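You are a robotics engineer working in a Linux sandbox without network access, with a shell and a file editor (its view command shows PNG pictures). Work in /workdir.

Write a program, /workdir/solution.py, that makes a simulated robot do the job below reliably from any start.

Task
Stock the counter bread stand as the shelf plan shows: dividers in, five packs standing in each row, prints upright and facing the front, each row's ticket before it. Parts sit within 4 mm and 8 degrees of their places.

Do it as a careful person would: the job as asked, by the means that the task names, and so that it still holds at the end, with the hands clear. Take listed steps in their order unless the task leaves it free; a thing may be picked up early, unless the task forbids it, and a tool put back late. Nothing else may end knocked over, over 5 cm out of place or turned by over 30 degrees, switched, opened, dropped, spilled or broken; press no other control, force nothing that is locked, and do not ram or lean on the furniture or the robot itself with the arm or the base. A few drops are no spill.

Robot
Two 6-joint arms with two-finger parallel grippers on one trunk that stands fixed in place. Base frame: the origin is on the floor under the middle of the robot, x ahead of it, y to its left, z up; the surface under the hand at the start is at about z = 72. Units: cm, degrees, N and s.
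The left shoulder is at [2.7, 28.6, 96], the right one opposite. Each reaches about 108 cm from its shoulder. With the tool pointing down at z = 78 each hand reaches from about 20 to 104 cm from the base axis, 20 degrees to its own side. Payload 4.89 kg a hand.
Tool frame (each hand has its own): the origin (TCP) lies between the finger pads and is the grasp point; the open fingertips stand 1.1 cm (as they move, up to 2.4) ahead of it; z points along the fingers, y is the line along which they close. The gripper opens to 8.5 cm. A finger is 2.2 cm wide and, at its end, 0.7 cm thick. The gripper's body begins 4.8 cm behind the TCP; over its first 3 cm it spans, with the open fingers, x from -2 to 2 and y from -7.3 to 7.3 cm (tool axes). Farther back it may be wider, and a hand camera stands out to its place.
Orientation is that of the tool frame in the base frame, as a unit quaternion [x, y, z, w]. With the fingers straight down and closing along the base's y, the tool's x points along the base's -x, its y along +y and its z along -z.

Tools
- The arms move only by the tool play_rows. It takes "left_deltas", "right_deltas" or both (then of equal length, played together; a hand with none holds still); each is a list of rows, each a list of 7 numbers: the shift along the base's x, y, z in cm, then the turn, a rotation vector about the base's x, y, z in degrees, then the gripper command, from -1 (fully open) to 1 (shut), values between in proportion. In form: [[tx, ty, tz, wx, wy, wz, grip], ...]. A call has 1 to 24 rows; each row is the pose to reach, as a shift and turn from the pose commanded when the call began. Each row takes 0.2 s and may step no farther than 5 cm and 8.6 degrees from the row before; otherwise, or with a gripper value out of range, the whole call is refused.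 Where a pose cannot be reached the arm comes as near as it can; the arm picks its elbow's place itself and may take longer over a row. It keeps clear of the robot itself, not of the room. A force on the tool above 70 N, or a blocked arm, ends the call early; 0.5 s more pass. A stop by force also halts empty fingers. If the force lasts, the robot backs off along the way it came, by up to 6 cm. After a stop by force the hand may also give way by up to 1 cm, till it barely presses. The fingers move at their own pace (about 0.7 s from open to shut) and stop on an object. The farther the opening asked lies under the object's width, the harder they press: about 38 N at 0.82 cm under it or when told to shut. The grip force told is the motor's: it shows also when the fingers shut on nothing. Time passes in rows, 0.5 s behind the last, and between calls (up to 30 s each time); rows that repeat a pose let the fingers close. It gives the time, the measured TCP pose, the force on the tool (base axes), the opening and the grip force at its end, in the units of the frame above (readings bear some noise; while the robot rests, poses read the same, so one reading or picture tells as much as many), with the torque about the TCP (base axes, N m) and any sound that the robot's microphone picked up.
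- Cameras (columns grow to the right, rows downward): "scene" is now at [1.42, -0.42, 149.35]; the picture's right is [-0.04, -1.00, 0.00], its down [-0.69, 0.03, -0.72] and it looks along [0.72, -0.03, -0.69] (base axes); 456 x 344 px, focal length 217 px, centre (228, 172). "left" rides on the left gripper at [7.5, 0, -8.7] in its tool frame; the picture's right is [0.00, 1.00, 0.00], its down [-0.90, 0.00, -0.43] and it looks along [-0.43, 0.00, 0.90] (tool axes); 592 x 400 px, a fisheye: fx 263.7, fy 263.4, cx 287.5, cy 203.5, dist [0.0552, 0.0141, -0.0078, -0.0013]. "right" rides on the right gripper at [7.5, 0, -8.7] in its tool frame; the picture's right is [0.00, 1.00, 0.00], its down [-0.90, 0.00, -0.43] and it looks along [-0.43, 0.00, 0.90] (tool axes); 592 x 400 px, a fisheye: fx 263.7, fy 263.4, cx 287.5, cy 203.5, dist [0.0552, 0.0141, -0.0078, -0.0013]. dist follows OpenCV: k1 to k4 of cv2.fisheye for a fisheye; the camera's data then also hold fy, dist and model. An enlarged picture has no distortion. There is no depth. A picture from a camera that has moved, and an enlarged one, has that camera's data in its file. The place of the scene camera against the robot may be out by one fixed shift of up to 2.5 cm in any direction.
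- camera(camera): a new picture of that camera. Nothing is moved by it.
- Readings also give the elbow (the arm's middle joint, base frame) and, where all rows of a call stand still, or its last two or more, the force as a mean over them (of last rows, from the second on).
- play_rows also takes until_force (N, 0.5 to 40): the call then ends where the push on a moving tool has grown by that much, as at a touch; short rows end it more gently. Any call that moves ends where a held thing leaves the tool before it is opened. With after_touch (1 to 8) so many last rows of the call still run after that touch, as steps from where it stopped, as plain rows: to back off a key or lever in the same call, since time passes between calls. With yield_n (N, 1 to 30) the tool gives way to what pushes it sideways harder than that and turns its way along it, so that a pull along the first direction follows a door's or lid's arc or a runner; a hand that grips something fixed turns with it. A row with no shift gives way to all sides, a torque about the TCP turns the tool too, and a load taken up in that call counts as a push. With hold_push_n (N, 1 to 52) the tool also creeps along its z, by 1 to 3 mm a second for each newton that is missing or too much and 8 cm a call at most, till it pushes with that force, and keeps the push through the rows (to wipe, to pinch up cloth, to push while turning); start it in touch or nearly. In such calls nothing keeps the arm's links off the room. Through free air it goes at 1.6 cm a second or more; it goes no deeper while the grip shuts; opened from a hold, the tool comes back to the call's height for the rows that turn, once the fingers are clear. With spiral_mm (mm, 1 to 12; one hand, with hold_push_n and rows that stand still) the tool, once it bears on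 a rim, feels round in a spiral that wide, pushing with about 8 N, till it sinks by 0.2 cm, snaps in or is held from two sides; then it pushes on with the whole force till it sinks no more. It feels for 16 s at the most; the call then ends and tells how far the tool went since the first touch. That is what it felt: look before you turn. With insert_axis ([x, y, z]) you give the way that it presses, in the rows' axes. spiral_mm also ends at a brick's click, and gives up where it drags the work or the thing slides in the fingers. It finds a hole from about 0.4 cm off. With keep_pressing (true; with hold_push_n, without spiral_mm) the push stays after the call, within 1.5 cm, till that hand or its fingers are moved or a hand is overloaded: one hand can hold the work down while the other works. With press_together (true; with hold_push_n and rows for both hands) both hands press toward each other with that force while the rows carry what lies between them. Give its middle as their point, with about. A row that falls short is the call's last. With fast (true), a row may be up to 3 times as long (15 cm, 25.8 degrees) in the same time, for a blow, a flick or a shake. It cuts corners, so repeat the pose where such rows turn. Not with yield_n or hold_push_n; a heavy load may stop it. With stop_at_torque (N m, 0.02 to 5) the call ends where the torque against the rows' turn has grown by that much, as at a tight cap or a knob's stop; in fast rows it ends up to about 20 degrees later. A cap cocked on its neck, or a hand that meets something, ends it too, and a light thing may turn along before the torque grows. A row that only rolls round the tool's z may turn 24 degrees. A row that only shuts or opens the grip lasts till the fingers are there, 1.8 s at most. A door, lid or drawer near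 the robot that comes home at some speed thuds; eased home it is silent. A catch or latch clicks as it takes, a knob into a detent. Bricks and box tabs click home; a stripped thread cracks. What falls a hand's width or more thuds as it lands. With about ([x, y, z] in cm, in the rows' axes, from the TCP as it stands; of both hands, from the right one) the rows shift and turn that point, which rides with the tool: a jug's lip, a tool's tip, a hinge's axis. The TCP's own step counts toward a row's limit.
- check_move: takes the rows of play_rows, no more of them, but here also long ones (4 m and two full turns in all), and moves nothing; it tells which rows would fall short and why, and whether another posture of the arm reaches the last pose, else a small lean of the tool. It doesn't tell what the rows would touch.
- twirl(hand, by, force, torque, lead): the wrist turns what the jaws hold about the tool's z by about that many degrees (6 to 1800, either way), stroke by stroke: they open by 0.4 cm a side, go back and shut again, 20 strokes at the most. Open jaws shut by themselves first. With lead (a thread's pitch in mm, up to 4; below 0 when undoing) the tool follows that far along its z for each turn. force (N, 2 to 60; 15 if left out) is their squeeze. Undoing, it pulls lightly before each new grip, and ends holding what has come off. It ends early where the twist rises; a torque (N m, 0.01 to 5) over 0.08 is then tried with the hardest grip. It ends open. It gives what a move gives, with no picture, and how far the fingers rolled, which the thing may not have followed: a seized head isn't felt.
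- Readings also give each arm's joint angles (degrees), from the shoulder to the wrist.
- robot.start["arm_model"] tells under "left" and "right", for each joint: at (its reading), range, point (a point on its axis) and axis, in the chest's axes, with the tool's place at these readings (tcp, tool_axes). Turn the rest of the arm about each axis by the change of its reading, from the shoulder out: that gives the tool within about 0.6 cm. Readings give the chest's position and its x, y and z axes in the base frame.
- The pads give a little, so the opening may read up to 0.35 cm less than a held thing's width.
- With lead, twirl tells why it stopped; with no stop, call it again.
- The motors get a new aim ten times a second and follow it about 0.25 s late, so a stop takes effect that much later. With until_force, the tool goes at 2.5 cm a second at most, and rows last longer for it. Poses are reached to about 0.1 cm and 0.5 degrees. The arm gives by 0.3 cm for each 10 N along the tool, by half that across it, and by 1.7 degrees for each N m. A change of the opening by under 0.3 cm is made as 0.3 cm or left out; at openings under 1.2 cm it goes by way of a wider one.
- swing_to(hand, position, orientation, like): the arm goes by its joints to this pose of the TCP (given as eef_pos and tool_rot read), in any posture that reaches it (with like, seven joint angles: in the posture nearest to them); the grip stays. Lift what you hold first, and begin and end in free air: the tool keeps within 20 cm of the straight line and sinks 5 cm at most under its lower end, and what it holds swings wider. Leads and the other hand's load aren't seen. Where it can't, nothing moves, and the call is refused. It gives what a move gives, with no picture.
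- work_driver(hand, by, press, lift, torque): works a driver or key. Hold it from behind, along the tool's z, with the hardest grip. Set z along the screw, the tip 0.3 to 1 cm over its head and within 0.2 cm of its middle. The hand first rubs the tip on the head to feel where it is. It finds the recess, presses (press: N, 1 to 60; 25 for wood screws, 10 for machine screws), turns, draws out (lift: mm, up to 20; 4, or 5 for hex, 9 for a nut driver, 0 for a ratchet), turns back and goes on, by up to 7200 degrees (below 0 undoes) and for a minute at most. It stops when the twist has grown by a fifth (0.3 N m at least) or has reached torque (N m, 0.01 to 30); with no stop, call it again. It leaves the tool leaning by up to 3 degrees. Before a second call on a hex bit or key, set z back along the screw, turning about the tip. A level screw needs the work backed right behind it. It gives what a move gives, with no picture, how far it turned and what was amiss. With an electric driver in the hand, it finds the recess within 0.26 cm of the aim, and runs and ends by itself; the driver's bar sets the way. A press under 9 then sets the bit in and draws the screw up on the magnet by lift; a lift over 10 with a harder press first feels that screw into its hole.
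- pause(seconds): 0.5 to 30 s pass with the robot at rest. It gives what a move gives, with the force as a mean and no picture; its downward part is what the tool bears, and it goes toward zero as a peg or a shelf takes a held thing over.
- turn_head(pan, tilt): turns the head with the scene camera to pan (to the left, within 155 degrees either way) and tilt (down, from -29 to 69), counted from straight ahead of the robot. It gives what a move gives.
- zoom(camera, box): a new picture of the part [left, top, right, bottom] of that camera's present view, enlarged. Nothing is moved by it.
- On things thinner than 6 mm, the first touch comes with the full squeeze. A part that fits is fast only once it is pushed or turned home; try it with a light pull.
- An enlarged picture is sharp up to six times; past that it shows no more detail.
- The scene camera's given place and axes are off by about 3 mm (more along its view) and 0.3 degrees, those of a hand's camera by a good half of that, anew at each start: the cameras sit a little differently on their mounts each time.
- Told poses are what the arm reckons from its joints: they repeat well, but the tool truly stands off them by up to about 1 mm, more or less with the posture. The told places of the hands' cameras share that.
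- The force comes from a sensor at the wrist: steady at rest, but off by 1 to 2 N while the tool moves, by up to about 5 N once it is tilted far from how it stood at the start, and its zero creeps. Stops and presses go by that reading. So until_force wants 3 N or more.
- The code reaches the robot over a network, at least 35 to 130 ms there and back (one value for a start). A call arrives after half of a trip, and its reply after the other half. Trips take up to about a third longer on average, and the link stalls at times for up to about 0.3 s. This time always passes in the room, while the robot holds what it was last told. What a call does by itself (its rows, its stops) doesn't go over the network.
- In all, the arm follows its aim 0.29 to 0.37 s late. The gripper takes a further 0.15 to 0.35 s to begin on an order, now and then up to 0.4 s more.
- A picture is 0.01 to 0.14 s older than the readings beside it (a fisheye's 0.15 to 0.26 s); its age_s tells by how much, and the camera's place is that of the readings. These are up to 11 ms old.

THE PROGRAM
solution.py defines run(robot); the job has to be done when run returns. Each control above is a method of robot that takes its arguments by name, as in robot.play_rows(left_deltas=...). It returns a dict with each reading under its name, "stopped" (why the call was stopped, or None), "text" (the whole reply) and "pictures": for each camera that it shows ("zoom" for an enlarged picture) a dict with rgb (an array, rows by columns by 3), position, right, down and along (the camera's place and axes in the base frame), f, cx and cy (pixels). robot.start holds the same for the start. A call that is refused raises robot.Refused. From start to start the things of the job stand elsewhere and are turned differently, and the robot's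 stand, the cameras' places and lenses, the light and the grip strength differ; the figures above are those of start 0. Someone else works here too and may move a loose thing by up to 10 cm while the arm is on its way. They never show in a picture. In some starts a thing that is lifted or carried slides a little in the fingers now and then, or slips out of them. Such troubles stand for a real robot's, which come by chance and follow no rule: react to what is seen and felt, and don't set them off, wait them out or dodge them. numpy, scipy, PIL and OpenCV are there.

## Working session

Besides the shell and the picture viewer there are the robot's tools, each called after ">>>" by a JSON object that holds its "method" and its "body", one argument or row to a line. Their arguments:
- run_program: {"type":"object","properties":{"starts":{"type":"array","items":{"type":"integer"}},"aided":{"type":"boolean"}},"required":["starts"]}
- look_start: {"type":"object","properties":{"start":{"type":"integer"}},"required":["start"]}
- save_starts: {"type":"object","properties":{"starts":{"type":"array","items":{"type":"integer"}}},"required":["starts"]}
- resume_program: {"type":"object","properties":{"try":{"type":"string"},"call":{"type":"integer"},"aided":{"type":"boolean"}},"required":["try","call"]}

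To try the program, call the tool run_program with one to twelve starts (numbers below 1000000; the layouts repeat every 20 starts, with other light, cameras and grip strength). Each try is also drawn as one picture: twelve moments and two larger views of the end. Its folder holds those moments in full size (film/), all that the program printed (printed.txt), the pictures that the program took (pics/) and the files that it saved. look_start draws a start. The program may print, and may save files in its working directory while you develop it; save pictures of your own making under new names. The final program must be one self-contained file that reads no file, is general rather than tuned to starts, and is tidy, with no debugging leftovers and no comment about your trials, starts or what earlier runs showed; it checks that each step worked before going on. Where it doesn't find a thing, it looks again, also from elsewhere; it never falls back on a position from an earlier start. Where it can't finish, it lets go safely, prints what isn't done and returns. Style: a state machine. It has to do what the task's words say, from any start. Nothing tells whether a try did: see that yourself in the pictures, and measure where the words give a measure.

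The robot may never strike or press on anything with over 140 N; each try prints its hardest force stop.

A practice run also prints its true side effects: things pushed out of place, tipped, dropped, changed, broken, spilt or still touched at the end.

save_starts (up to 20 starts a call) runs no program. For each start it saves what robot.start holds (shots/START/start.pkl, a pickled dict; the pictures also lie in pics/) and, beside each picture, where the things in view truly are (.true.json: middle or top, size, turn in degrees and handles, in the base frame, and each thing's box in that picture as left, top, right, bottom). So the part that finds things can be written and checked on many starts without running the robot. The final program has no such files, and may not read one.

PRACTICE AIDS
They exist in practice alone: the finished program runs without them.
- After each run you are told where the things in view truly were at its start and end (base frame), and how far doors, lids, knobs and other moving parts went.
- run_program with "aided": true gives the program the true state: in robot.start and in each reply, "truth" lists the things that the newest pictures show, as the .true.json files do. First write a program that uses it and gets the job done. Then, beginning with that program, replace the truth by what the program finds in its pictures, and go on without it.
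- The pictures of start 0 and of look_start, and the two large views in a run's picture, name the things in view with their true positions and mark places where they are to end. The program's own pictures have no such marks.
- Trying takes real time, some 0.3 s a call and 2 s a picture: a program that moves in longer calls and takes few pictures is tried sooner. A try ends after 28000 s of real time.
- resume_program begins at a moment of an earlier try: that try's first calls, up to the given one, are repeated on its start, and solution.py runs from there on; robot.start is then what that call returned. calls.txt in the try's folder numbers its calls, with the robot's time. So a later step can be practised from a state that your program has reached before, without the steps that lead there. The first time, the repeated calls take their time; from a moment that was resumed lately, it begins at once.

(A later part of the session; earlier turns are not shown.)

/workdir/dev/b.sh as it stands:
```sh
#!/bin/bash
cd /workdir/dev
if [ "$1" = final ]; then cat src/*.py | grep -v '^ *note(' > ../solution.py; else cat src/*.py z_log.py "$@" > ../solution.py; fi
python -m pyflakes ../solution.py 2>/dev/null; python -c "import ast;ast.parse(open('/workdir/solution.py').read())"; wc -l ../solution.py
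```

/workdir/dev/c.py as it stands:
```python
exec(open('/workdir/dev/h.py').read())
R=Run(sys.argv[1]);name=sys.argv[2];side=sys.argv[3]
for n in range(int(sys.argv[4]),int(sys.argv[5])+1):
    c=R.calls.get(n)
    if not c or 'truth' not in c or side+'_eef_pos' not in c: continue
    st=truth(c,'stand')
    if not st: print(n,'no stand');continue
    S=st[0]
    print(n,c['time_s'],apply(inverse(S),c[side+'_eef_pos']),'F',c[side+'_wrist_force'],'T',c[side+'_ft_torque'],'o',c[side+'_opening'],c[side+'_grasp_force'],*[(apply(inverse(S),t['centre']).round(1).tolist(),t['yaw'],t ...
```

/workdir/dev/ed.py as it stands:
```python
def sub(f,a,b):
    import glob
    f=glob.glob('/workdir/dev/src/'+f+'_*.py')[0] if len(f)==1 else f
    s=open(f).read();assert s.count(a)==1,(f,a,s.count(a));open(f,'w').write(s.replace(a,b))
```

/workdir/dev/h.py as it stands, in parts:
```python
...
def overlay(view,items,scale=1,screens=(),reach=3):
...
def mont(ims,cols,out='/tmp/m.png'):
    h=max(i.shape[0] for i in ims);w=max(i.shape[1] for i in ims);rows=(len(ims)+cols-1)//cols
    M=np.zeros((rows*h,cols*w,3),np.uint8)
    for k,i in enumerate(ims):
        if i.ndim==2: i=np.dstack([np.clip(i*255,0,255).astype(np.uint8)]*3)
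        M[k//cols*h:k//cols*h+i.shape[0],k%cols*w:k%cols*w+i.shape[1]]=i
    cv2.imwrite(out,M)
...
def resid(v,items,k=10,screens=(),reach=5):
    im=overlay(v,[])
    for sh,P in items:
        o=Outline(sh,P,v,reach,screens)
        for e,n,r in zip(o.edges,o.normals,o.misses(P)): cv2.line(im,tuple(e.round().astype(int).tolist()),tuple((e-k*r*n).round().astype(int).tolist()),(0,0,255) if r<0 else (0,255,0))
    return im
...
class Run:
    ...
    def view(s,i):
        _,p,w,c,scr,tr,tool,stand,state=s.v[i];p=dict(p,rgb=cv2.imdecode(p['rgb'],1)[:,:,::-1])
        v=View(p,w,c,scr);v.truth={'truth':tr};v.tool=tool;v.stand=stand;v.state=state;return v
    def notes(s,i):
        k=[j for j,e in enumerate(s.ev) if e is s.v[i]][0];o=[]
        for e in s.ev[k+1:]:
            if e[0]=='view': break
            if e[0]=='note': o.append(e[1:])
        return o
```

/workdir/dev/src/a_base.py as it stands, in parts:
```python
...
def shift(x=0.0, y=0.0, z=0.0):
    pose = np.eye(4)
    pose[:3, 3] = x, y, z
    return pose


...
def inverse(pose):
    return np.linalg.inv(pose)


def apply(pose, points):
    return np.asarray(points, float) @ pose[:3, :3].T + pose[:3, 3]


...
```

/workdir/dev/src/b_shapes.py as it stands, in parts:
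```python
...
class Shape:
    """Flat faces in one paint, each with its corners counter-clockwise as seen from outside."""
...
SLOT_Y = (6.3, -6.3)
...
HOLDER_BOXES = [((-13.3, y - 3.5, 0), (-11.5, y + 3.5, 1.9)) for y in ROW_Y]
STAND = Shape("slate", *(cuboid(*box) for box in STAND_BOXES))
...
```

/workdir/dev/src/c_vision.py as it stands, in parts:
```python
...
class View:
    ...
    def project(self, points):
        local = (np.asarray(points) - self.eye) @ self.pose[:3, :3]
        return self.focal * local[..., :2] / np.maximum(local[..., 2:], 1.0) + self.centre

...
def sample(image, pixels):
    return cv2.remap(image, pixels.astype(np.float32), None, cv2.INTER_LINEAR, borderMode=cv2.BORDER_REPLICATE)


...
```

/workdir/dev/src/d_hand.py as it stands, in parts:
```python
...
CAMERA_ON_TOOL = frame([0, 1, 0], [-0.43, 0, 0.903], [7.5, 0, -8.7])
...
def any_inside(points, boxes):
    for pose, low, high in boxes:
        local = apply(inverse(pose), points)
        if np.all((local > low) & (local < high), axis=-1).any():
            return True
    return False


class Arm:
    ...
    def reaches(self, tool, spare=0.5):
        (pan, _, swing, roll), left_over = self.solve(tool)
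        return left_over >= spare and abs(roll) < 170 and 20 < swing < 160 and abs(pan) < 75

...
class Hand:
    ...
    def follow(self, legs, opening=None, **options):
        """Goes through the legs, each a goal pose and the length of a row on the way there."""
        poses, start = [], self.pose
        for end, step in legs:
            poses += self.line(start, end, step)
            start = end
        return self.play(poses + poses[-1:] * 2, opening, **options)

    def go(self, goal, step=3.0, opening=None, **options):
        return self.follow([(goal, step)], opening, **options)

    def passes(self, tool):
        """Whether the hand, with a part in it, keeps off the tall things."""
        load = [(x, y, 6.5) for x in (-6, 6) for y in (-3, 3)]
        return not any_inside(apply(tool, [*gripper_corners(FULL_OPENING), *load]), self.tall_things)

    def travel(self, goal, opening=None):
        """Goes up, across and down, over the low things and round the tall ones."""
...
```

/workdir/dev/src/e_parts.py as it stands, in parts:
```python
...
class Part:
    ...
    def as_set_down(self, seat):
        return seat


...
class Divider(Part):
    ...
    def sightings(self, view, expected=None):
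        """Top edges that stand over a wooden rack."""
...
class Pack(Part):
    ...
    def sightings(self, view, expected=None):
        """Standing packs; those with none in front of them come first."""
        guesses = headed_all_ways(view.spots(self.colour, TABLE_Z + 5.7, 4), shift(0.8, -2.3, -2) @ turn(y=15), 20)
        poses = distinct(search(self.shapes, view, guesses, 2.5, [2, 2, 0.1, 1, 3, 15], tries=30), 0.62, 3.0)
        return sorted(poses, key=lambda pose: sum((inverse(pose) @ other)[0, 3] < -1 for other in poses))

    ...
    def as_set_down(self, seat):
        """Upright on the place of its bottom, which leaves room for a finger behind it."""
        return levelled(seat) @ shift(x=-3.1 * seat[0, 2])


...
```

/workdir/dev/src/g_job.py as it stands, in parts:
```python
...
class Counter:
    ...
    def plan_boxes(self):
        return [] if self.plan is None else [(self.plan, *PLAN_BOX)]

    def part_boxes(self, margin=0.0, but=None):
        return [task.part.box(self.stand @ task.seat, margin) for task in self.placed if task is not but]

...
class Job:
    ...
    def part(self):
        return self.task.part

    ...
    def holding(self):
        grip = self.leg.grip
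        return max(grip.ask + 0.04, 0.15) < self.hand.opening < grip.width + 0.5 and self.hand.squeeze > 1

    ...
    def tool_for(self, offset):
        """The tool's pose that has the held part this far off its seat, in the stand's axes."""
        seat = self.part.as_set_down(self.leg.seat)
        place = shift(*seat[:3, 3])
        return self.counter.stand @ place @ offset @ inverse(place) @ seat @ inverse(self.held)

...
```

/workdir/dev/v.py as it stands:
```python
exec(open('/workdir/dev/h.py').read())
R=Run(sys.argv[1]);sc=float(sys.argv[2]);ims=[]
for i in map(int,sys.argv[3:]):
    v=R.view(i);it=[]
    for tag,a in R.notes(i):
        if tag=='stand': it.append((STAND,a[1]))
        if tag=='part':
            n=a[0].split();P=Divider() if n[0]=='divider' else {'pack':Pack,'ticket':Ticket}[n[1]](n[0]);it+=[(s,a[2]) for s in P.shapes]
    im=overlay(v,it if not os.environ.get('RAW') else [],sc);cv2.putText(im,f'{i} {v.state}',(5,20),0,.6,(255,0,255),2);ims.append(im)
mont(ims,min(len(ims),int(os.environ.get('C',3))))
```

>>> {"method": "run_program", "body": {
  "starts": [7,12],
  "aided": true
}}

```text
start 7: the program ran to its end; ended at 218 s after 104 calls; force stops 0; side effects: row soft roll is still touched; picture: runs/012_start7/film.png
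truly, at the start (base frame, cm): counter bread stand middle [70.8, -8.8, 76.0], turned -93.0 degrees; row divider middle [68.4, -53.5, 75.3], turned -70.0 degrees; row divider middle [69.6, -56.9, 75.3], turned -70.0 degrees; fresh soft roll pack middle [59.9, -40.7, 75.7], turned -88.0 degrees; fresh soft roll pack middle [65.1, -40.4, 75.7], turned -87.0 degrees; fresh soft roll pack middle [70.3, -40.1, 75.7], turned -87.0 degrees; fresh soft roll pack middle [75.5, -39.9, 75.7], turned -88.0 degrees; fresh soft roll pack middle [80.6, -39.6, 75.7], turned -88.0 degrees; soft roll ticket middle [88.4, -49.8, 75.0], turned -86.0 degrees; fresh milk roll pack middle [64.6, 37.5, 75.7], turned -98.0 degrees; fresh milk roll pack middle [69.7, 36.8, 75.7], turned -98.0 degrees; fresh milk roll pack middle [74.9, 36.1, 75.7], turned -98.0 degrees; fresh milk roll pack middle [80.0, 35.4, 75.7], turned -98.0 degrees; fresh milk roll pack middle [85.1, 34.8, 75.7], turned -99.0 degrees; milk roll ticket middle [87.3, -34.6, 75.0], turned -86.0 degrees; fresh bean roll pack middle [62.9, 25.1, 75.7], turned -98.0 degrees
truly, at the end (base frame, cm): counter bread stand middle [70.8, -8.8, 76.0], turned -93.0 degrees; row divider middle [73.0, -2.7, 76.9], turned -93.0 degrees; row divider middle [72.3, -15.2, 76.9], turned -93.0 degrees; fresh soft roll pack middle [38.6, -52.1, 102.1], turned 1.0 degrees; fresh soft roll pack middle [65.0, -40.4, 75.7], turned -88.0 degrees; fresh soft roll pack middle [70.2, -40.1, 75.7], turned -88.0 degrees; fresh soft roll pack middle [75.4, -39.9, 75.7], turned -88.0 degrees; fresh soft roll pack middle [80.5, -39.6, 75.7], turned -88.0 degrees; soft roll ticket middle [88.4, -49.8, 75.0], turned -86.0 degrees; fresh milk roll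 pack middle [64.6, 37.5, 75.7], turned -98.0 degrees; fresh milk roll pack middle [69.7, 36.8, 75.7], turned -98.0 degrees; fresh milk roll pack middle [74.9, 36.1, 75.7], turned -98.0 degrees; fresh milk roll pack middle [80.0, 35.4, 75.7], turned -98.0 degrees; fresh milk roll pack middle [85.1, 34.8, 75.7], turned -99.0 degrees; milk roll ticket middle [87.3, -34.6, 75.0], turned -86.0 degrees; fresh bean roll pack middle [62.9, 25.1, 75.7], turned -98.0 degrees
Stopped: the green pack does not go in. Not done: green pack, green pack, green pack, green pack, green pack, pink pack, pink pack, pink pack, pink pack, pink pack, blue pack, blue pack, blue pack, blue pack, blue pack, green ticket, blue ticket, pink ticket

start 12: the program ran to its end; ended at 250 s after 123 calls; force stops 0; side effects: row soft roll is still touched; picture: runs/012_start12/film.png
truly, at the start (base frame, cm): counter bread stand middle [76.5, 1.0, 76.0], turned -90.0 degrees; row divider middle [71.3, -41.3, 75.3], turned -108.0 degrees; row divider middle [70.2, -44.8, 75.3], turned -108.0 degrees; fresh soft roll pack middle [58.0, -26.3, 75.7], turned -96.0 degrees; fresh soft roll pack middle [63.2, -26.9, 75.7], turned -96.0 degrees; fresh soft roll pack middle [68.4, -27.4, 75.7], turned -96.0 degrees; fresh soft roll pack middle [73.5, -27.9, 75.7], turned -96.0 degrees; fresh soft roll pack middle [78.6, -28.4, 75.7], turned -97.0 degrees; soft roll ticket middle [86.6, -42.1, 75.0], turned -96.0 degrees; fresh milk roll pack middle [65.0, 42.2, 75.7], turned -72.0 degrees; fresh milk roll pack middle [69.9, 43.8, 75.7], turned -72.0 degrees; fresh milk roll pack middle [74.9, 45.4, 75.7], turned -72.0 degrees; fresh milk roll pack middle [79.8, 47.1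, 75.7], turned -72.0 degrees; fresh milk roll pack middle [84.6, 48.7, 75.7], turned -72.0 degrees; milk roll ticket middle [88.2, -27.0, 75.0], turned -96.0 degrees; fresh bean roll pack middle [68.9, 30.3, 75.7], turned -72.0 degrees
truly, at the end (base frame, cm): counter bread stand middle [76.5, 1.0, 76.0], turned -90.0 degrees; row divider middle [78.4, 7.3, 76.9], turned -90.0 degrees; row divider middle [78.4, -5.3, 76.9], turned -90.0 degrees; fresh soft roll pack middle [38.4, 51.8, 101.2], turned 3.0 degrees; fresh soft roll pack middle [63.1, -26.9, 75.7], turned -96.0 degrees; fresh soft roll pack middle [68.3, -27.4, 75.7], turned -97.0 degrees; fresh soft roll pack middle [73.4, -27.9, 75.7], turned -97.0 degrees; fresh soft roll pack middle [78.5, -28.4, 75.7], turned -97.0 degrees; soft roll ticket middle [86.6, -42.1, 75.0], turned -96.0 degrees; fresh milk roll pack middle [65.0, 42.2, 75.7], turned -72.0 degrees; fresh milk roll pack middle [69.9, 43.8, 75.7], turned -72.0 degrees; fresh milk roll pack middle [74.9, 45.4, 75.7], turned -72.0 degrees; fresh milk roll pack middle [79.8, 47.1, 75.7], turned -72.0 degrees; fresh milk roll pack middle [84.6, 48.7, 75.7], turned -72.0 degrees; milk roll ticket middle [88.2, -27.0, 75.0], turned -96.0 degrees; fresh bean roll pack middle [68.9, 30.3, 75.7], turned -72.0 degrees
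Stopped: the green pack does not go in. Not done: green pack, green pack, green pack, green pack, green pack, pink pack, pink pack, pink pack, pink pack, pink pack, blue pack, blue pack, blue pack, blue pack, blue pack, green ticket, blue ticket, pink ticket
```

```bash
cd /workdir/dev && cat > r.sh <<'E'
#!/bin/bash
# compact res
awk '/^   view/{printf " v%s",$2;next} /^   /{sub(/^ +/," | ");printf "%s",$0;next} {printf "\n%s",$0}' /workdir/runs/$1/res.txt | sed 's/stopped in row/row/; s/(right hand): the force on the tool[a-z ]*//; s/(left hand): the force on the tool[a-z ]*//; s/  */ /g'
E
chmod +x r.sh; ./r.sh 012_start7 | sed -n 8,36p; ./r.sh 012_start12 | sed -n 8,44p; python c.py 012_start7 'soft roll pack' right 60 75 | cut -c1-200
```

```text
carry divider 0 call 31 t 49.1
align divider 0 call 33 t 55.4 v6 | stand 0.88 [-0.02 -0.07 0.05 -0.35] | part divider 0.86 at [ 2.03 -0. 16.64] roll,lean [0.3 0.1] yaw -0.3 err [ 0.11 0.02 -0.06] dyaw 0.4 truetilt 0
insert divider 0 call 34 t 55.4 | STOP call 37 row 20 ([72.83, -2.7, 82.63], [-1.7, 0.1, -0.3]) | wall 0.28 [-1.7 0.1 -0.3] | in [ 0.21 0.02 -0.04] [-0.4 0.1 2.9]
release divider 0 call 39 t 73.2
verify divider 0 call 41 t 78.5 v7 | part divider 0.96 at [1.92 6.32 4.95] roll,lean [-0. 0.] yaw -0.0 err [0.07 0.04 0.05] dyaw -0.4 truetilt 0
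choose divider 1 call 42 t 78.5
approach divider 1 call 42 t 78.5 | leg right [0. 0. 0.] [ 1.8 -6.3 4.9] v8 | part divider 1.0 at [ 1.65 -47.93 3.3 ] roll,lean [-0. 0.] yaw 23.3 err [ 0.06 0.08 -0. ] dyaw -0.0 truetilt 0
grasp divider 1 call 44 t 83.2
carry divider 1 call 47 t 89.9
align divider 1 call 49 t 96.2 v9 | stand 0.92 [-0.02 -0.08 0.04 -0.38] | part divider 0.88 at [ 2.03 -0.03 16.69] roll,lean [ 0. -0.] yaw 0.0 err [ 0.21 -0.01 0.29] dyaw -0.4 truetilt 0
insert divider 1 call 50 t 96.2 | STOP call 53 row 21 ([72.05, -15.23, 82.61], [-1.4, 1.2, -0.5]) | wall 0.38 [-1.4 1.2 -0.5] | STOP call 54 stopped in row 24 (right hand): the force on the tool change ([72.27, -15.23, 79.42], [-0.6, 2.2, 1.3]) | in [0.3 0.03 0.29] [-0.6 2.2 1.3]
release divider 1 call 54 t 113.1
verify divider 1 call 56 t 118.0 v10 | part divider 0.96 at [ 1.91 -6.25 4.96] roll,lean [0. 0.1] yaw 0.0 err [ 0.02 -0.03 0.06] dyaw -0.3 truetilt 0
choose green pack 2 call 57 t 118.0
find green pack 2 call 57 t 118.0 v11
approach green pack 2 call 59 t 121.0 | leg right [ 0. 0. -90.] [ 8.7 12.6 5.7] v12 | part green pack 1.0 at [ -9.01 -32.35 3.7 ] roll,lean [ 0.1 15.1] yaw 5.5 err [-0.02 0.06 -0. ] dyaw 0.2 truetilt 75
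grasp green pack 2 call 61 t 126.7
carry green pack 2 call 64 t 134.7
align green pack 2 call 66 t 141.1 v13 | stand 0.72 [-0.12 -0.22 -0.15 -0.7 ] | part green pack 0.74 at [ 7.92 12.84 14.37] roll,lean [0.5 2.4] yaw 0.7 err [0.1 0.1 0.07] dyaw -2.0 truetilt 87
insert green pack 2 call 67 t 141.1 | STOP call 69 row 13 ([79.26, 3.04, 83.31], [-0.5, 0.2, 1.0]) | in [0.03 0.02 2.95] [-0.5 0.2 1. ]
align green pack 2 call 70 t 148.7 v14 | stand 0.83 [-0.11 -0.18 -0.03 -0.65] | part green pack 0.33 at [ 7.93 12.2 14.31] roll,lean [-2.2 -1.5] yaw -1.6 err [0.05 0.2 0.41] dyaw -2.3 truetilt 89
insert green pack 2 call 71 t 148.7 | STOP call 73 row 14 ([79.27, 3.28, 83.19], [-0.2, -0.3, -0.2]) | in [ 0. -0.06 2.74] [-0.2 -0.3 -0.2]
align green pack 2 call 74 t 156.5 v15 | stand 0.84 [-0.13 -0.17 -0.08 -0.68] | part green pack 0.34 at [ 7.96 12.55 14.39] roll,lean [ 0.3 -0.8] yaw 0.2 err [0.1 0.15 0.29] dyaw -2.4 truetilt 88
insert green pack 2 call 75 t 156.5 | STOP call 77 row 14 ([79.27, 3.45, 83.09], [-0.5, -0.3, 0.3]) | in [-0.02 0.06 2.61] [-0.5 -0.3 0.3]
align green pack 2 call 78 t 164.5 v16 | stand 0.77 [-0.14 -0.19 -0.11 -0.68] | part green pack 0.33 at [ 7.87 12.51 14.41] roll,lean [0.5 0.3] yaw -0.2 err [0.1 0.01 0.11] dyaw -2.9 truetilt 87
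insert green pack 2 call 79 t 164.5 | STOP call 81 row 14 ([79.32, 3.49, 82.91], [0.0, -0.4, 0.3]) | in [ 0.05 -0.03 2.4 ] [ 0. -0.4 0.3]
align green pack 2 call 82 t 172.8 v17 | stand 0.77 [-0.08 -0.25 -0.16 -0.64] | part green pack 0.36 at [ 7.88 12.64 14.43] roll,lean [0.6 0.4] yaw -0.0 err [0.18 0.07 0.03] dyaw -2.7 truetilt 87
insert green pack 2 call 83 t 172.8 | STOP call 85 row 15 ([79.3, 3.48, 82.87], [-0.3, 0.0, 0.0]) | in [-0.01 0.02 2.34] [-0.3 0. 0. ]
align green pack 2 call 86 t 181.1 v18 | stand 0.81 [-0.15 -0.31 -0.2 -0.75] | part green pack 0.35 at [ 7.93 12.8 14.39] roll,lean [-1. 0.] yaw 0.0 err [ 0.08 0.16 -0.11] dyaw -2.7 truetilt 87
carry divider 0 call 29 t 42.9
align divider 0 call 31 t 48.8 v6 | stand 0.93 [-0.07 -0.14 -0.06 -0.14] | part divider 0.89 at [ 1.91 0.17 16.56] roll,lean [0.3 0.3] yaw -0.0 err [ 0.14 -0.07 -0.04] dyaw -0.2 truetilt 1
insert divider 0 call 32 t 48.8 | STOP call 35 row 20 ([78.21, 7.17, 82.61], [-1.0, 1.8, -0.6]) | wall 0.34 [-1. 1.8 -0.6] | in [ 0.27 0.06 -0.02] [-0.1 3.1 1.3]
release divider 0 call 37 t 65.6
verify divider 0 call 39 t 70.2 v7 | part divider 0.97 at [1.96 6.32 4.91] roll,lean [-0. 0.] yaw 0.0 err [ 0.01 -0.12 0.01] dyaw -0.1 truetilt 0
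choose divider 1 call 40 t 70.2
approach divider 1 call 40 t 70.2 | leg right [0. 0. 0.] [ 1.8 -6.3 4.9] v8 | part divider 1.0 at [ 3.67 -31.7 3.3 ] roll,lean [-0. 0.] yaw 84.8 
approach divider 1 call 42 t 74.5 | leg right [0. 0. 0.] [ 1.8 -6.3 4.9] v9 | part divider 1.0 at [ -5.9 -45.71 3.3 ] roll,lean [ 0. -0.] yaw -17.8 err [ 0.21 0.03 -0. ] dyaw 0.1 truetilt 0
approach divider 1 call 44 t 79.2 | leg right [0. 0. 0.] [ 1.8 -6.3 4.9] v10 | part divider 1.0 at [ 3.81 -31.5 3.3 ] roll,lean [-0. 0.] yaw 85.3 
approach divider 1 call 46 t 83.9 | leg right [0. 0. 0.] [ 1.8 -6.3 4.9] v11 | part divider 1.0 at [ -6.03 -45.7 3.3 ] roll,lean [ 0. -0.] yaw -17.8 err [ 0.09 0.01 -0. ] dyaw 0.1 truetilt 0
approach divider 1 call 48 t 88.6 | leg right [0. 0. 0.] [ 1.8 -6.3 4.9] v12 | part divider 1.0 at [ 3.8 -31.56 3.3 ] roll,lean [-0. 0.] yaw 85.1 
approach divider 1 call 50 t 93.3 | leg right [0. 0. 0.] [ 1.8 -6.3 4.9] v13 | part divider 1.0 at [ -5.95 -45.71 3.3 ] roll,lean [ 0. -0.] yaw -17.7 err [ 0.17 0.02 -0. ] dyaw 0.1 truetilt 0
approach divider 1 call 52 t 98.0 | leg right [0. 0. 0.] [ 1.8 -6.3 4.9] v14 | part divider 1.0 at [ 3.74 -31.67 3.3 ] roll,lean [-0. 0.] yaw 85.5 
approach divider 1 call 54 t 102.7 | leg right [0. 0. 0.] [ 1.8 -6.3 4.9] v15 | part divider 1.0 at [ -5.99 -45.7 3.3 ] roll,lean [ 0. -0.] yaw -17.7 err [ 0.12 0.02 -0. ] dyaw 0.2 truetilt 0
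approach divider 1 call 56 t 107.4 | leg right [0. 0. 0.] [ 1.8 -6.3 4.9] v16 | part divider 1.0 at [ -6.1 -45.71 3.3 ] roll,lean [ 0. -0.] yaw -17.6 err [ 0.03 -0.02 -0. ] dyaw 0.3 truetilt 0
grasp divider 1 call 58 t 112.1
carry divider 1 call 61 t 118.4
align divider 1 call 63 t 124.3 v17 | stand 0.95 [-0.02 -0.16 -0.04 -0.17] | part divider 0.87 at [ 1.91 -0.03 16.6 ] roll,lean [-0.1 -0. ] yaw -0.3 err [ 0.29 0.01 -0. ] dyaw -0.5 truetilt 0
insert divider 1 call 64 t 124.3 | STOP call 67 row 21 ([78.18, -5.47, 82.56], [-1.1, 1.9, -0.3]) | wall 0.4 [-1.1 1.9 -0.3] | in [ 0.34 0.1 -0. ] [-1.6 3.5 1.3]
release divider 1 call 69 t 141.3
verify divider 1 call 71 t 146.4 v18 | part divider 0.97 at [ 1.97 -6.24 4.92] roll,lean [0. 0.] yaw 0.1 err [ 0.04 -0.11 0.02] dyaw -0.1 truetilt 0
choose green pack 2 call 72 t 146.4
find green pack 2 call 72 t 146.4 v19
approach green pack 2 call 74 t 149.4 | leg left [ 7.85 7.85 -89.75] [ 8.7 12.6 5.7] v20 | part green pack 1.0 at [-18.07 -27.33 3.7 ] roll,lean [ 0. 14.7] yaw -4.0 err [ 0.34 -0.11 -0. ] dyaw 1.9 truetilt 75
approach green pack 2 call 77 t 159.2 | leg left [ 0. 0. -90.] [ 8.7 12.6 5.7] v21 | part green pack 1.0 at [-18.38 -27.19 3.69] roll,lean [ 0.2 14.8] yaw -6.2 err [ 0.02 0.01 -0.01] dyaw -0.4 truetilt 75
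grasp green pack 2 call 80 t 166.8
carry green pack 2 call 83 t 173.7
align green pack 2 call 85 t 179.6 v22 | stand 0.74 [-0.16 -0.26 -0.22 -0.44] | part green pack 0.78 at [ 7.99 12.86 14.39] roll,lean [0.3 3.4] yaw 0.2 err [ 0.13 0.14 -0.11] dyaw -1.2 truetilt 85
insert green pack 2 call 86 t 179.6 | STOP call 88 row 13 ([84.15, 13.15, 83.15], [0.4, 0.2, 0.3]) | in [ 0.01 -0.01 2.79] [0.4 0.2 0.3]
align green pack 2 call 89 t 186.7 v23 | stand 0.81 [-0.17 -0.19 -0.21 -0.46] | part green pack 0.37 at [ 7.92 12.77 14.33] roll,lean [-4.6 -1.9] yaw -0.6 err [0.14 0.72 0.23] dyaw -0.1 truetilt 89
insert green pack 2 call 90 t 186.7 | STOP call 92 row 13 ([84.28, 12.78, 83.28], [0.1, 0.1, 1.1]) | in [0.08 0.01 2.81] [0.1 0.1 1.1]
align green pack 2 call 93 t 193.8 v24 | stand 0.87 [-0.09 0.1 0.06 -0.18] | part green pack 0.45 at [ 7.92 12.18 14.25] roll,lean [-2. -1.2] yaw -1.0 err [0.15 0.66 0.15] dyaw -2.2 truetilt 88
insert green pack 2 call 94 t 193.8 | STOP call 96 row 14 ([84.3, 13.11, 83.15], [-0.7, -0.2, 0.7]) | in [ 0.04 -0.02 2.53] [-0.7 -0.2 0.7]
align green pack 2 call 97 t 201.3 v25 | stand 0.79 [-0.11 0.1 0.02 -0.07] | part green pack 0.51 at [ 7.98 12.5 14.29] roll,lean [-1.8 -0.2] yaw -0.3 err [ 0.18 0.59 -0.01] dyaw -3.4 truetilt 86
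insert green pack 2 call 98 t 201.3 | STOP call 100 row 14 ([84.23, 13.07, 83.1], [0.0, -0.4, -0.1]) | in [ 0.02 -0.04 2.41] [ 0. -0.4 -0.1]
align green pack 2 call 101 t 208.8 v26 | stand 0.79 [-0.04 0.04 -0.03 0.08] | part green pack 0.52 at [ 7.86 12.53 14.41] roll,lean [-0.5 -1.1] yaw -0.0 err [ 0.2 0.58 -0.09] dyaw -3.0 truetilt 86
insert green pack 2 call 102 t 208.8 | STOP call 104 row 14 ([84.28, 13.12, 83.04], [0.0, 0.7, 1.1]) | in [0. 0. 2.33] [0. 0.7 1.1]
60 126.7 [-10.08 -32.49  14.36] F [-0.1, -0.8, 0.7] T [0.11, -0.01, 0.01] o 5.52 0.0 ([-9.2, -32.4, 3.7], -88.0, 75, [72.0, 79.4]) ([-4.0, -31.9, 3.7], -87.0, 76, [72.0, 79.4]) ([1.1, -31.3, 3.7], -87
62 129.3 [ -9.88 -32.41  10.82] F [0.0, -0.3, 0.7] T [0.02, 0.0, 0.0] o 5.52 0.1 ([-9.2, -32.4, 3.7], -88.0, 75, [72.0, 79.4]) ([-4.0, -31.9, 3.7], -87.0, 76, [72.0, 79.4]) ([1.1, -31.3, 3.7], -87.0, 
63 132.3 [ -9.84 -32.42   6.42] F [-0.3, -0.6, 0.4] T [0.08, -0.04, 0.01] o 5.52 0.1 ([-9.2, -32.4, 3.7], -88.0, 75, [72.0, 79.4]) ([-4.0, -31.9, 3.7], -87.0, 76, [72.0, 79.4]) ([1.1, -31.3, 3.7], -87
64 134.7 [ -9.83 -32.42   6.43] F [-0.6, -0.5, 2.7] T [0.03, -0.09, 0.01] o 3.44 4.8 ([-9.9, -32.5, 3.7], -86.0, 86, [72.3, 79.2]) ([-4.1, -31.9, 3.7], -88.0, 75, [72.0, 79.4]) ([1.0, -31.3, 3.7], -88
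65 136.7 [ -9.8  -32.43   9.39] F [0.0, -0.4, -0.2] T [0.03, 0.0, 0.0] o 3.44 5.2 ([-9.9, -32.5, 6.7], -86.0, 86, [75.2, 82.1]) ([-4.1, -31.9, 3.7], -88.0, 75, [72.0, 79.4]) ([1.0, -31.3, 3.7], -88.0,
66 141.1 [ 7.94 12.46 17.03] F [-0.2, -0.6, 0.0] T [0.07, -0.04, 0.01] o 3.44 5.1 ([7.9, 12.4, 14.3], -91.0, 87, [82.9, 89.8]) 
68 143.1 [ 7.84 12.25 15.61] F [-0.7, -0.2, 0.2] T [0.01, -0.11, 0.01] o 3.44 5.0 ([7.9, 12.1, 12.9], -92.0, 89, [81.4, 88.3]) 
69 146.3 [ 7.83 12.27 11.31] F [-0.5, 0.2, 1.0] T [0.0, -0.11, 0.02] o 3.44 5.5 ([7.9, 11.7, 8.2], -93.0, 89, [74.4, 86.0]) stopped in row 13 (r
70 148.7 [ 7.79 12.27 17.05] F [-0.2, -0.5, 0.1] T [0.07, -0.02, -0.01] o 3.44 4.8 ([7.9, 11.7, 13.9], -93.0, 89, [80.1, 91.7]) 
72 150.7 [ 7.82 12.52 15.62] F [-0.5, -0.2, -0.2] T [0.01, -0.08, 0.01] o 3.44 5.1 ([7.9, 12.1, 12.5], -91.0, 88, [78.8, 90.2]) 
73 154.0 [ 7.83 12.51 11.19] F [-0.2, -0.3, -0.2] T [0.03, -0.02, 0.0] o 3.48 5.3 ([7.9, 12.1, 8.1], -91.0, 88, [74.3, 85.9]) stopped in row 14 (r
74 156.5 [ 7.86 12.55 17.17] F [-0.1, -0.2, -0.9] T [0.01, -0.01, -0.01] o 3.48 5.4 ([7.9, 12.1, 14.1], -91.0, 88, [80.3, 91.9]) 
```

```bash
cd /workdir/dev && python - <<'E'
exec(open('/workdir/dev/h.py').read())
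ims=[]
for r,i in (('012_start7',13),('012_start12',22),('012_start7',14)):
    R=Run(r);v=R.view(i);N=R.notes(i);S=N[0][1][1];P=N[1][1][2]
    sh=[STAND]+[Shape("white edge",[apply(shift(1.9,y,4.9),Divider.shapes[0].faces[0])]) for y in SLOT_Y]
    ims.append(overlay(v,[(s,S) for s in sh]+[(Pack('green').shapes[0],P)]))
    ims.append(resid(v,[(s,S) for s in sh]+[(Pack('green').shapes[0],P)]))
mont(ims[::2]+ims[1::2],3)
E
```

```text
(no output)
```

View /tmp/m.png

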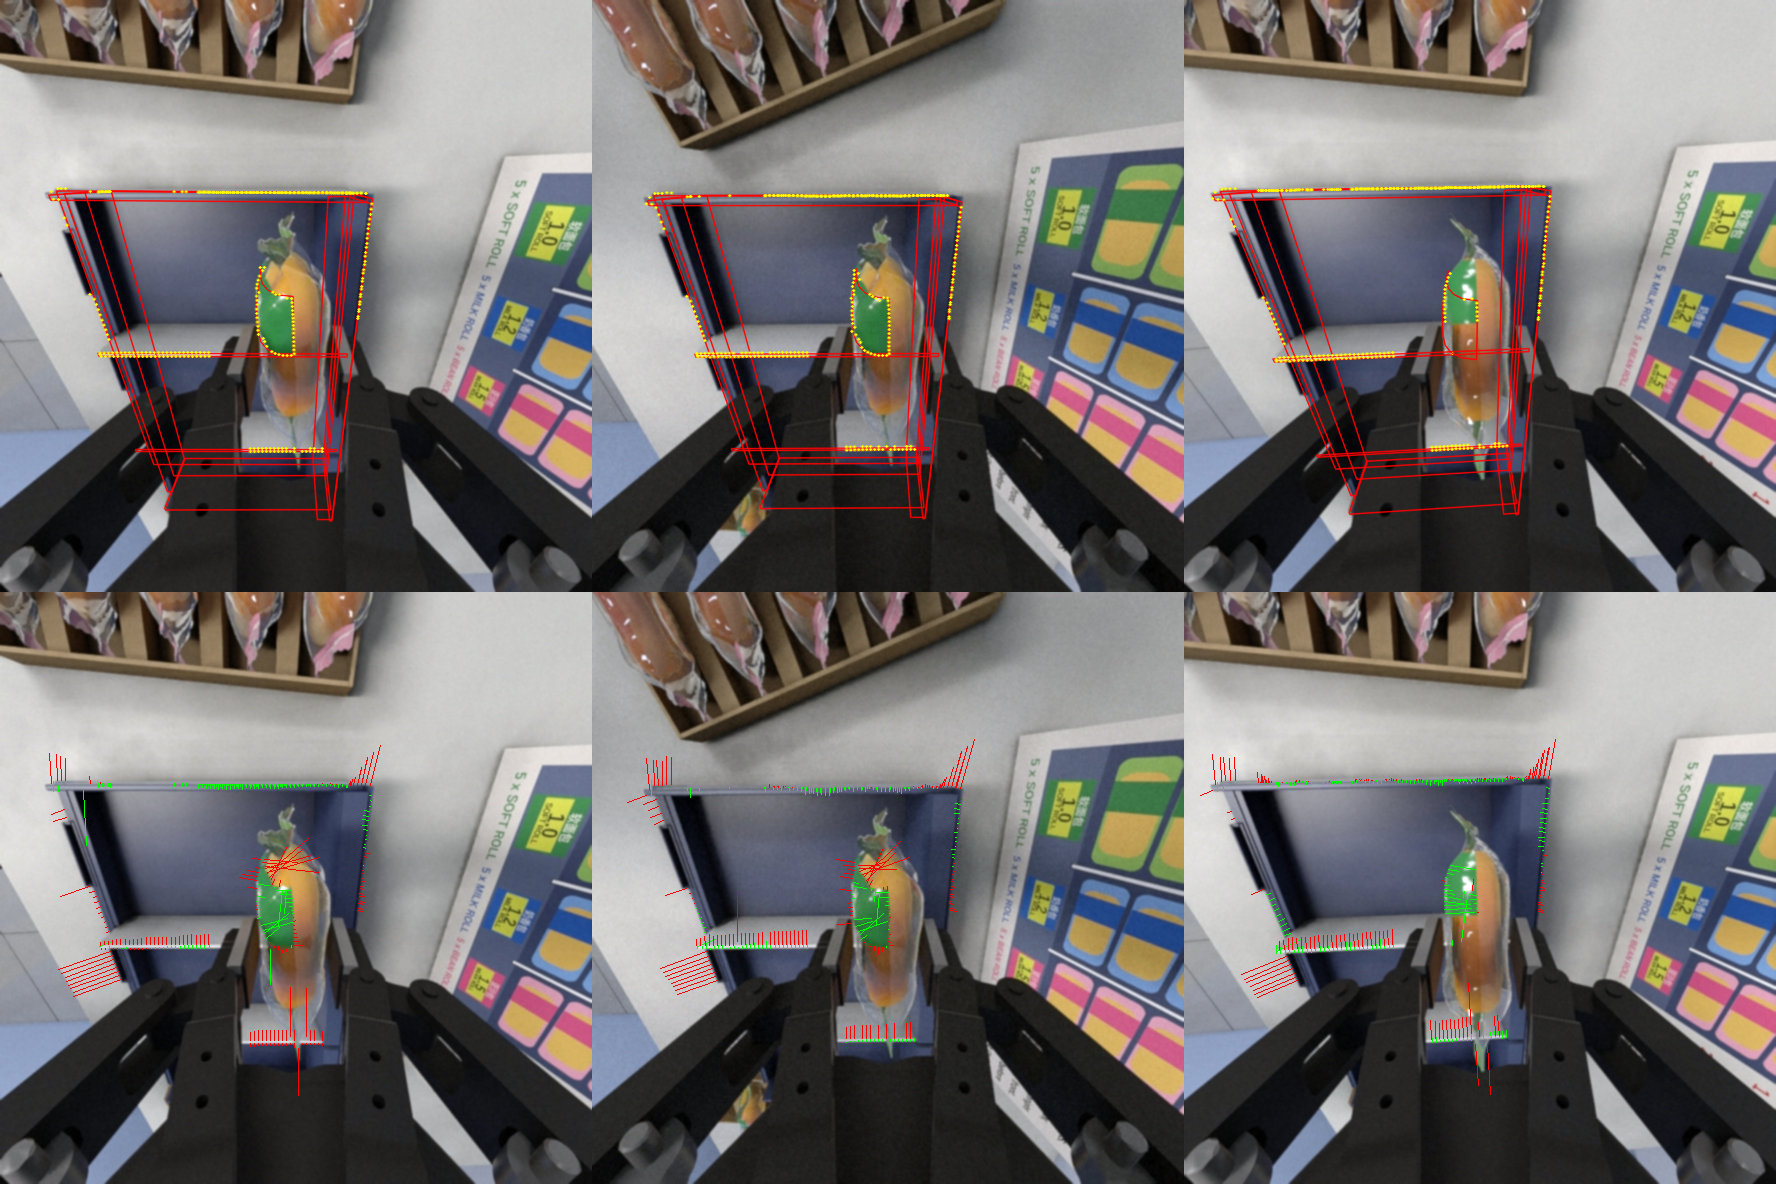

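```bash
cd /workdir/dev && python - <<'E'
exec(open('/workdir/dev/h.py').read())
ims=[]
for r,i,j in (('012_start7',13,9),('012_start12',22,17)):
    R=Run(r);v=R.view(i);S=R.notes(j)[0][1][1]
    ys=np.arange(18.3,19.6,0.06)
    print(ys)
    for x0 in (-7,0,6):
        pts=apply(S,[[(x,y,6.65) for y in ys] for x in np.linspace(x0,x0+3,20)])
        c=sample(v.colour,v.project(pts)).mean(0)
        print('r',c[:,0]);print('b-r',c[:,2]-c[:,0])
    ys=np.arange(5.7,7.0,0.06);print(ys)
    pts=apply(S,[[(x,y,7.4) for y in ys] for x in np.linspace(-7,0,20)]);print(sample(v.colour,v.project(pts)).mean(0)[:,0])
    ims.append(overlay(v,[],3)[480:1200,100:1200])
mont(ims,1)
E
```

```text
[18.3  18.36 18.42 18.48 18.54 18.6  18.66 18.72 18.78 18.84 18.9  18.96 19.02 19.08 19.14 19.2  19.26 19.32 19.38 19.44 19.5  19.56]
r [0.23 0.23 0.23 0.23 0.23 0.23 0.26 0.33 0.47 0.65 0.79 0.83 0.78 0.69 0.7  0.77 0.79 0.81 0.87 0.92 0.95 0.97]
b-r [ 0.03  0.03  0.03  0.03  0.03  0.04  0.05  0.08  0.1   0.1   0.1   0.09  0.09  0.08  0.06  0.05  0.03  0.01 -0.   -0.01 -0.01 -0.02]
r [0.62 0.62 0.62 0.62 0.63 0.63 0.61 0.57 0.54 0.6  0.67 0.69 0.66 0.63 0.65 0.72 0.76 0.76 0.74 0.75 0.77 0.8 ]
b-r [ 0.06  0.06  0.05  0.05  0.05  0.06  0.06  0.08  0.09  0.1   0.11  0.11  0.11  0.1   0.08  0.06  0.04  0.02  0.   -0.01 -0.02 -0.02]
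r [0.29 0.29 0.28 0.28 0.28 0.27 0.28 0.29 0.34 0.39 0.43 0.44 0.46 0.5  0.59 0.69 0.75 0.74 0.71 0.71 0.73 0.76]
b-r [ 0.1   0.09  0.09  0.09  0.09  0.1   0.11  0.13  0.15  0.17  0.18  0.18  0.17  0.14  0.11  0.08  0.05  0.03  0.01 -0.01 -0.02 -0.02]
[5.7  5.76 5.82 5.88 5.94 6.   6.06 6.12 6.18 6.24 6.3  6.36 6.42 6.48 6.54 6.6  6.66 6.72 6.78 6.84 6.9  6.96]
[0.22 0.22 0.22 0.22 0.23 0.28 0.34 0.51 0.68 0.86 0.99 1.07 1.06 1.02 0.94 0.87 0.82 0.79 0.78 0.78 0.78 0.78]
[18.3  18.36 18.42 18.48 18.54 18.6  18.66 18.72 18.78 18.84 18.9  18.96 19.02 19.08 19.14 19.2  19.26 19.32 19.38 19.44 19.5  19.56]
r [0.18 0.18 0.18 0.18 0.18 0.18 0.18 0.2  0.25 0.36 0.51 0.62 0.66 0.63 0.57 0.57 0.62 0.65 0.65 0.66 0.69 0.72]
b-r [ 0.03  0.03  0.02  0.02  0.02  0.03  0.03  0.04  0.06  0.07  0.09  0.1   0.1   0.1   0.09  0.07  0.06  0.05  0.04  0.02  0.01 -0.  ]
r [0.51 0.51 0.51 0.51 0.51 0.51 0.51 0.5  0.48 0.45 0.48 0.55 0.6  0.6  0.57 0.56 0.59 0.65 0.68 0.7  0.72 0.74]
b-r [0.04 0.04 0.04 0.04 0.04 0.04 0.04 0.04 0.06 0.07 0.09 0.1  0.11 0.11 0.1  0.09 0.08 0.06 0.04 0.02 0.01 0.  ]
r [0.26 0.26 0.25 0.25 0.25 0.24 0.24 0.23 0.23 0.26 0.32 0.38 0.41 0.42 0.43 0.48 0.57 0.66 0.7  0.71 0.7  0.69]
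b-r [0.07 0.07 0.07 0.07 0.07 0.07 0.07 0.07 0.08 0.11 0.13 0.15 0.15 0.15 0.14 0.12 0.09 0.07 0.05 0.03 0.01 0.  ]
[5.7  5.76 5.82 5.88 5.94 6.   6.06 6.12 6.18 6.24 6.3  6.36 6.42 6.48 6.54 6.6  6.66 6.72 6.78 6.84 6.9  6.96]
[0.25 0.25 0.25 0.25 0.25 0.27 0.3  0.38 0.51 0.67 0.85 1.   1.08 1.11 1.07 1.02 0.95 0.91 0.87 0.86 0.85 0.85]
```

View /tmp/m.png

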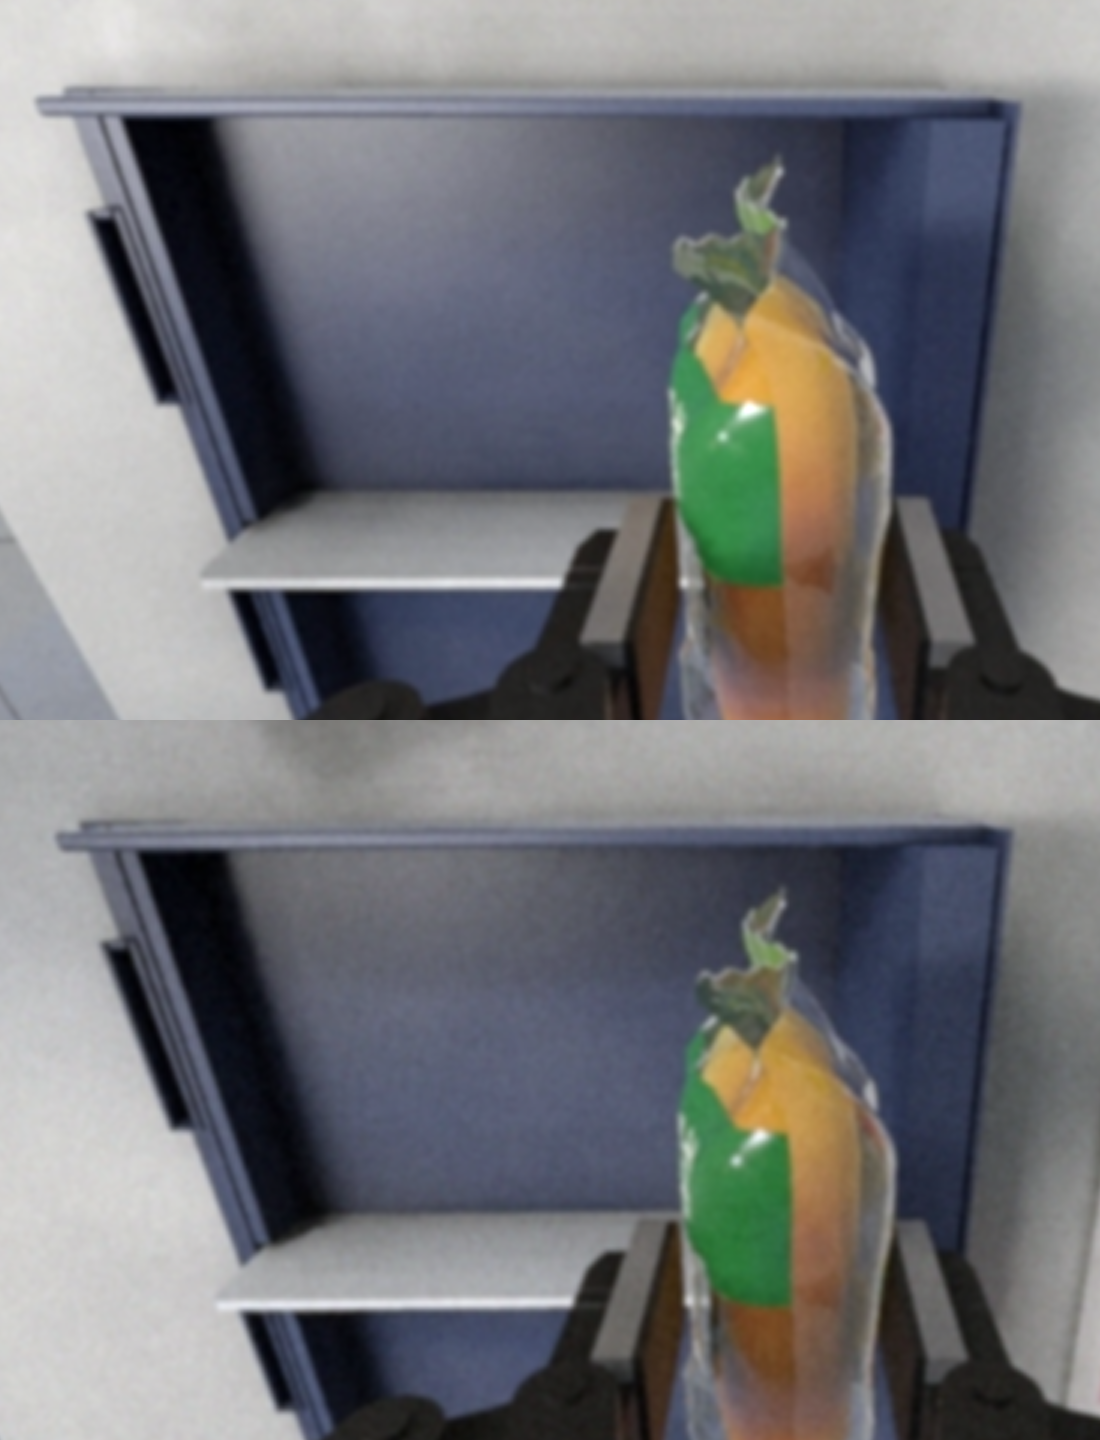

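```bash
cd /workdir/dev && python - <<'E'
from ed import sub
sub('g','''        over = shift(z=self.part.entry[2, 3] + 1.5) @ self.part.as_set_down(self.leg.seat) @ inverse(self.held)
        if isinstance(self.part, Divider):
            over = shift(y=-self.leg.seat[1, 3], z=4) @ over
        self.hand.go(shift(z=3) @ self.hand.pose, 1)
        stopped = self.holding() and self.hand.travel(self.counter.stand @ over)
''','''        self.hand.go(shift(z=3) @ self.hand.pose, 1)
        stopped = self.holding() and self.hand.travel(self.lookout())
''')
sub('g','''    def feel_back_wall(''','''    def lookout(self):
        """Beside the seat and over everything, with the camera between the slots or straight over a divider."""
        stand, over = self.counter.stand, self.tool_for(shift(z=14.4 - self.leg.seat[2, 3]))
        eye = (inverse(stand) @ over @ CAMERA_ON_TOOL)[1, 3]
        for y in [0] if isinstance(self.part, Divider) else sorted(SLOT_Y, key=lambda y: abs(y - eye)):
            pose = shift(*((y - eye) * stand[:3, 1])) @ over
            if self.hand.arm.reaches(pose) and self.hand.passes(pose):
                return pose
        return over

    def feel_back_wall(''')
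sub('g','''for box in HOLDER_BOXES)]''','''for box in HOLDER_BOXES + SIDE_BOXES * (len(dividers) == 2))]''')
sub('b','''STAND = Shape(''','''SIDE_BOXES = [((-14, y - 0.5, 0), (14, y + 0.5, 8.2)) for y in (-19, 19)]
STAND = Shape(''')
sub('g','shift(1.8, y, 4.9)','shift(1.9, y, 4.9)')
sub('g','[0.3, 0.3, 0.1, 0, 0, 0.6], screens','[0.3, 0.3, 0.04, 0, 0, 0.6], screens')
sub('g','''            hand.follow([(self.tool_for(probe @ pose), step) for pose, step in part.way_down], until_force=part.push)
''','''            hand.follow([(self.tool_for(probe @ pose), step) for pose, step in part.way_down], until_force=part.push)
''')
sub('e','''    way_down = [(shift(z=0.5), 0.4), (shift(z=-0.2), 0.15)]
''','')
sub('e','''shift(z=7.2), 4, 0.55
''','''shift(z=7.2), 4, 0.55
    way_down = [(shift(z=6.9), 0.4), (shift(z=0.5), 0.4), (shift(z=-0.2), 0.15)]
''')
sub('e','''shift(z=1.6), 6, 0.9
''','''shift(z=2.4), 6, 0.9
    way_down = [(shift(z=2.2), 0.2), (shift(z=-0.2), 0.15)]
''')
sub('g','''        view.screens += self.counter.part_boxes(0.2)
        return [pose for pose in self.part.sightings(view, expected)
                if not any_inside(pose[:3, 3], self.counter.part_boxes(0.3) + self.counter.plan_boxes())]
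''','''        view.screens += self.counter.part_boxes(0.2)
        return [pose for pose in self.part.sightings(view, expected)
                if not any_inside(pose[:3, 3], self.counter.part_boxes(0.3) + self.counter.plan_boxes())]
''')
E
./b.sh; python v.py 012_start12 1 8 9 10
```

```text
1262 ../solution.py
```

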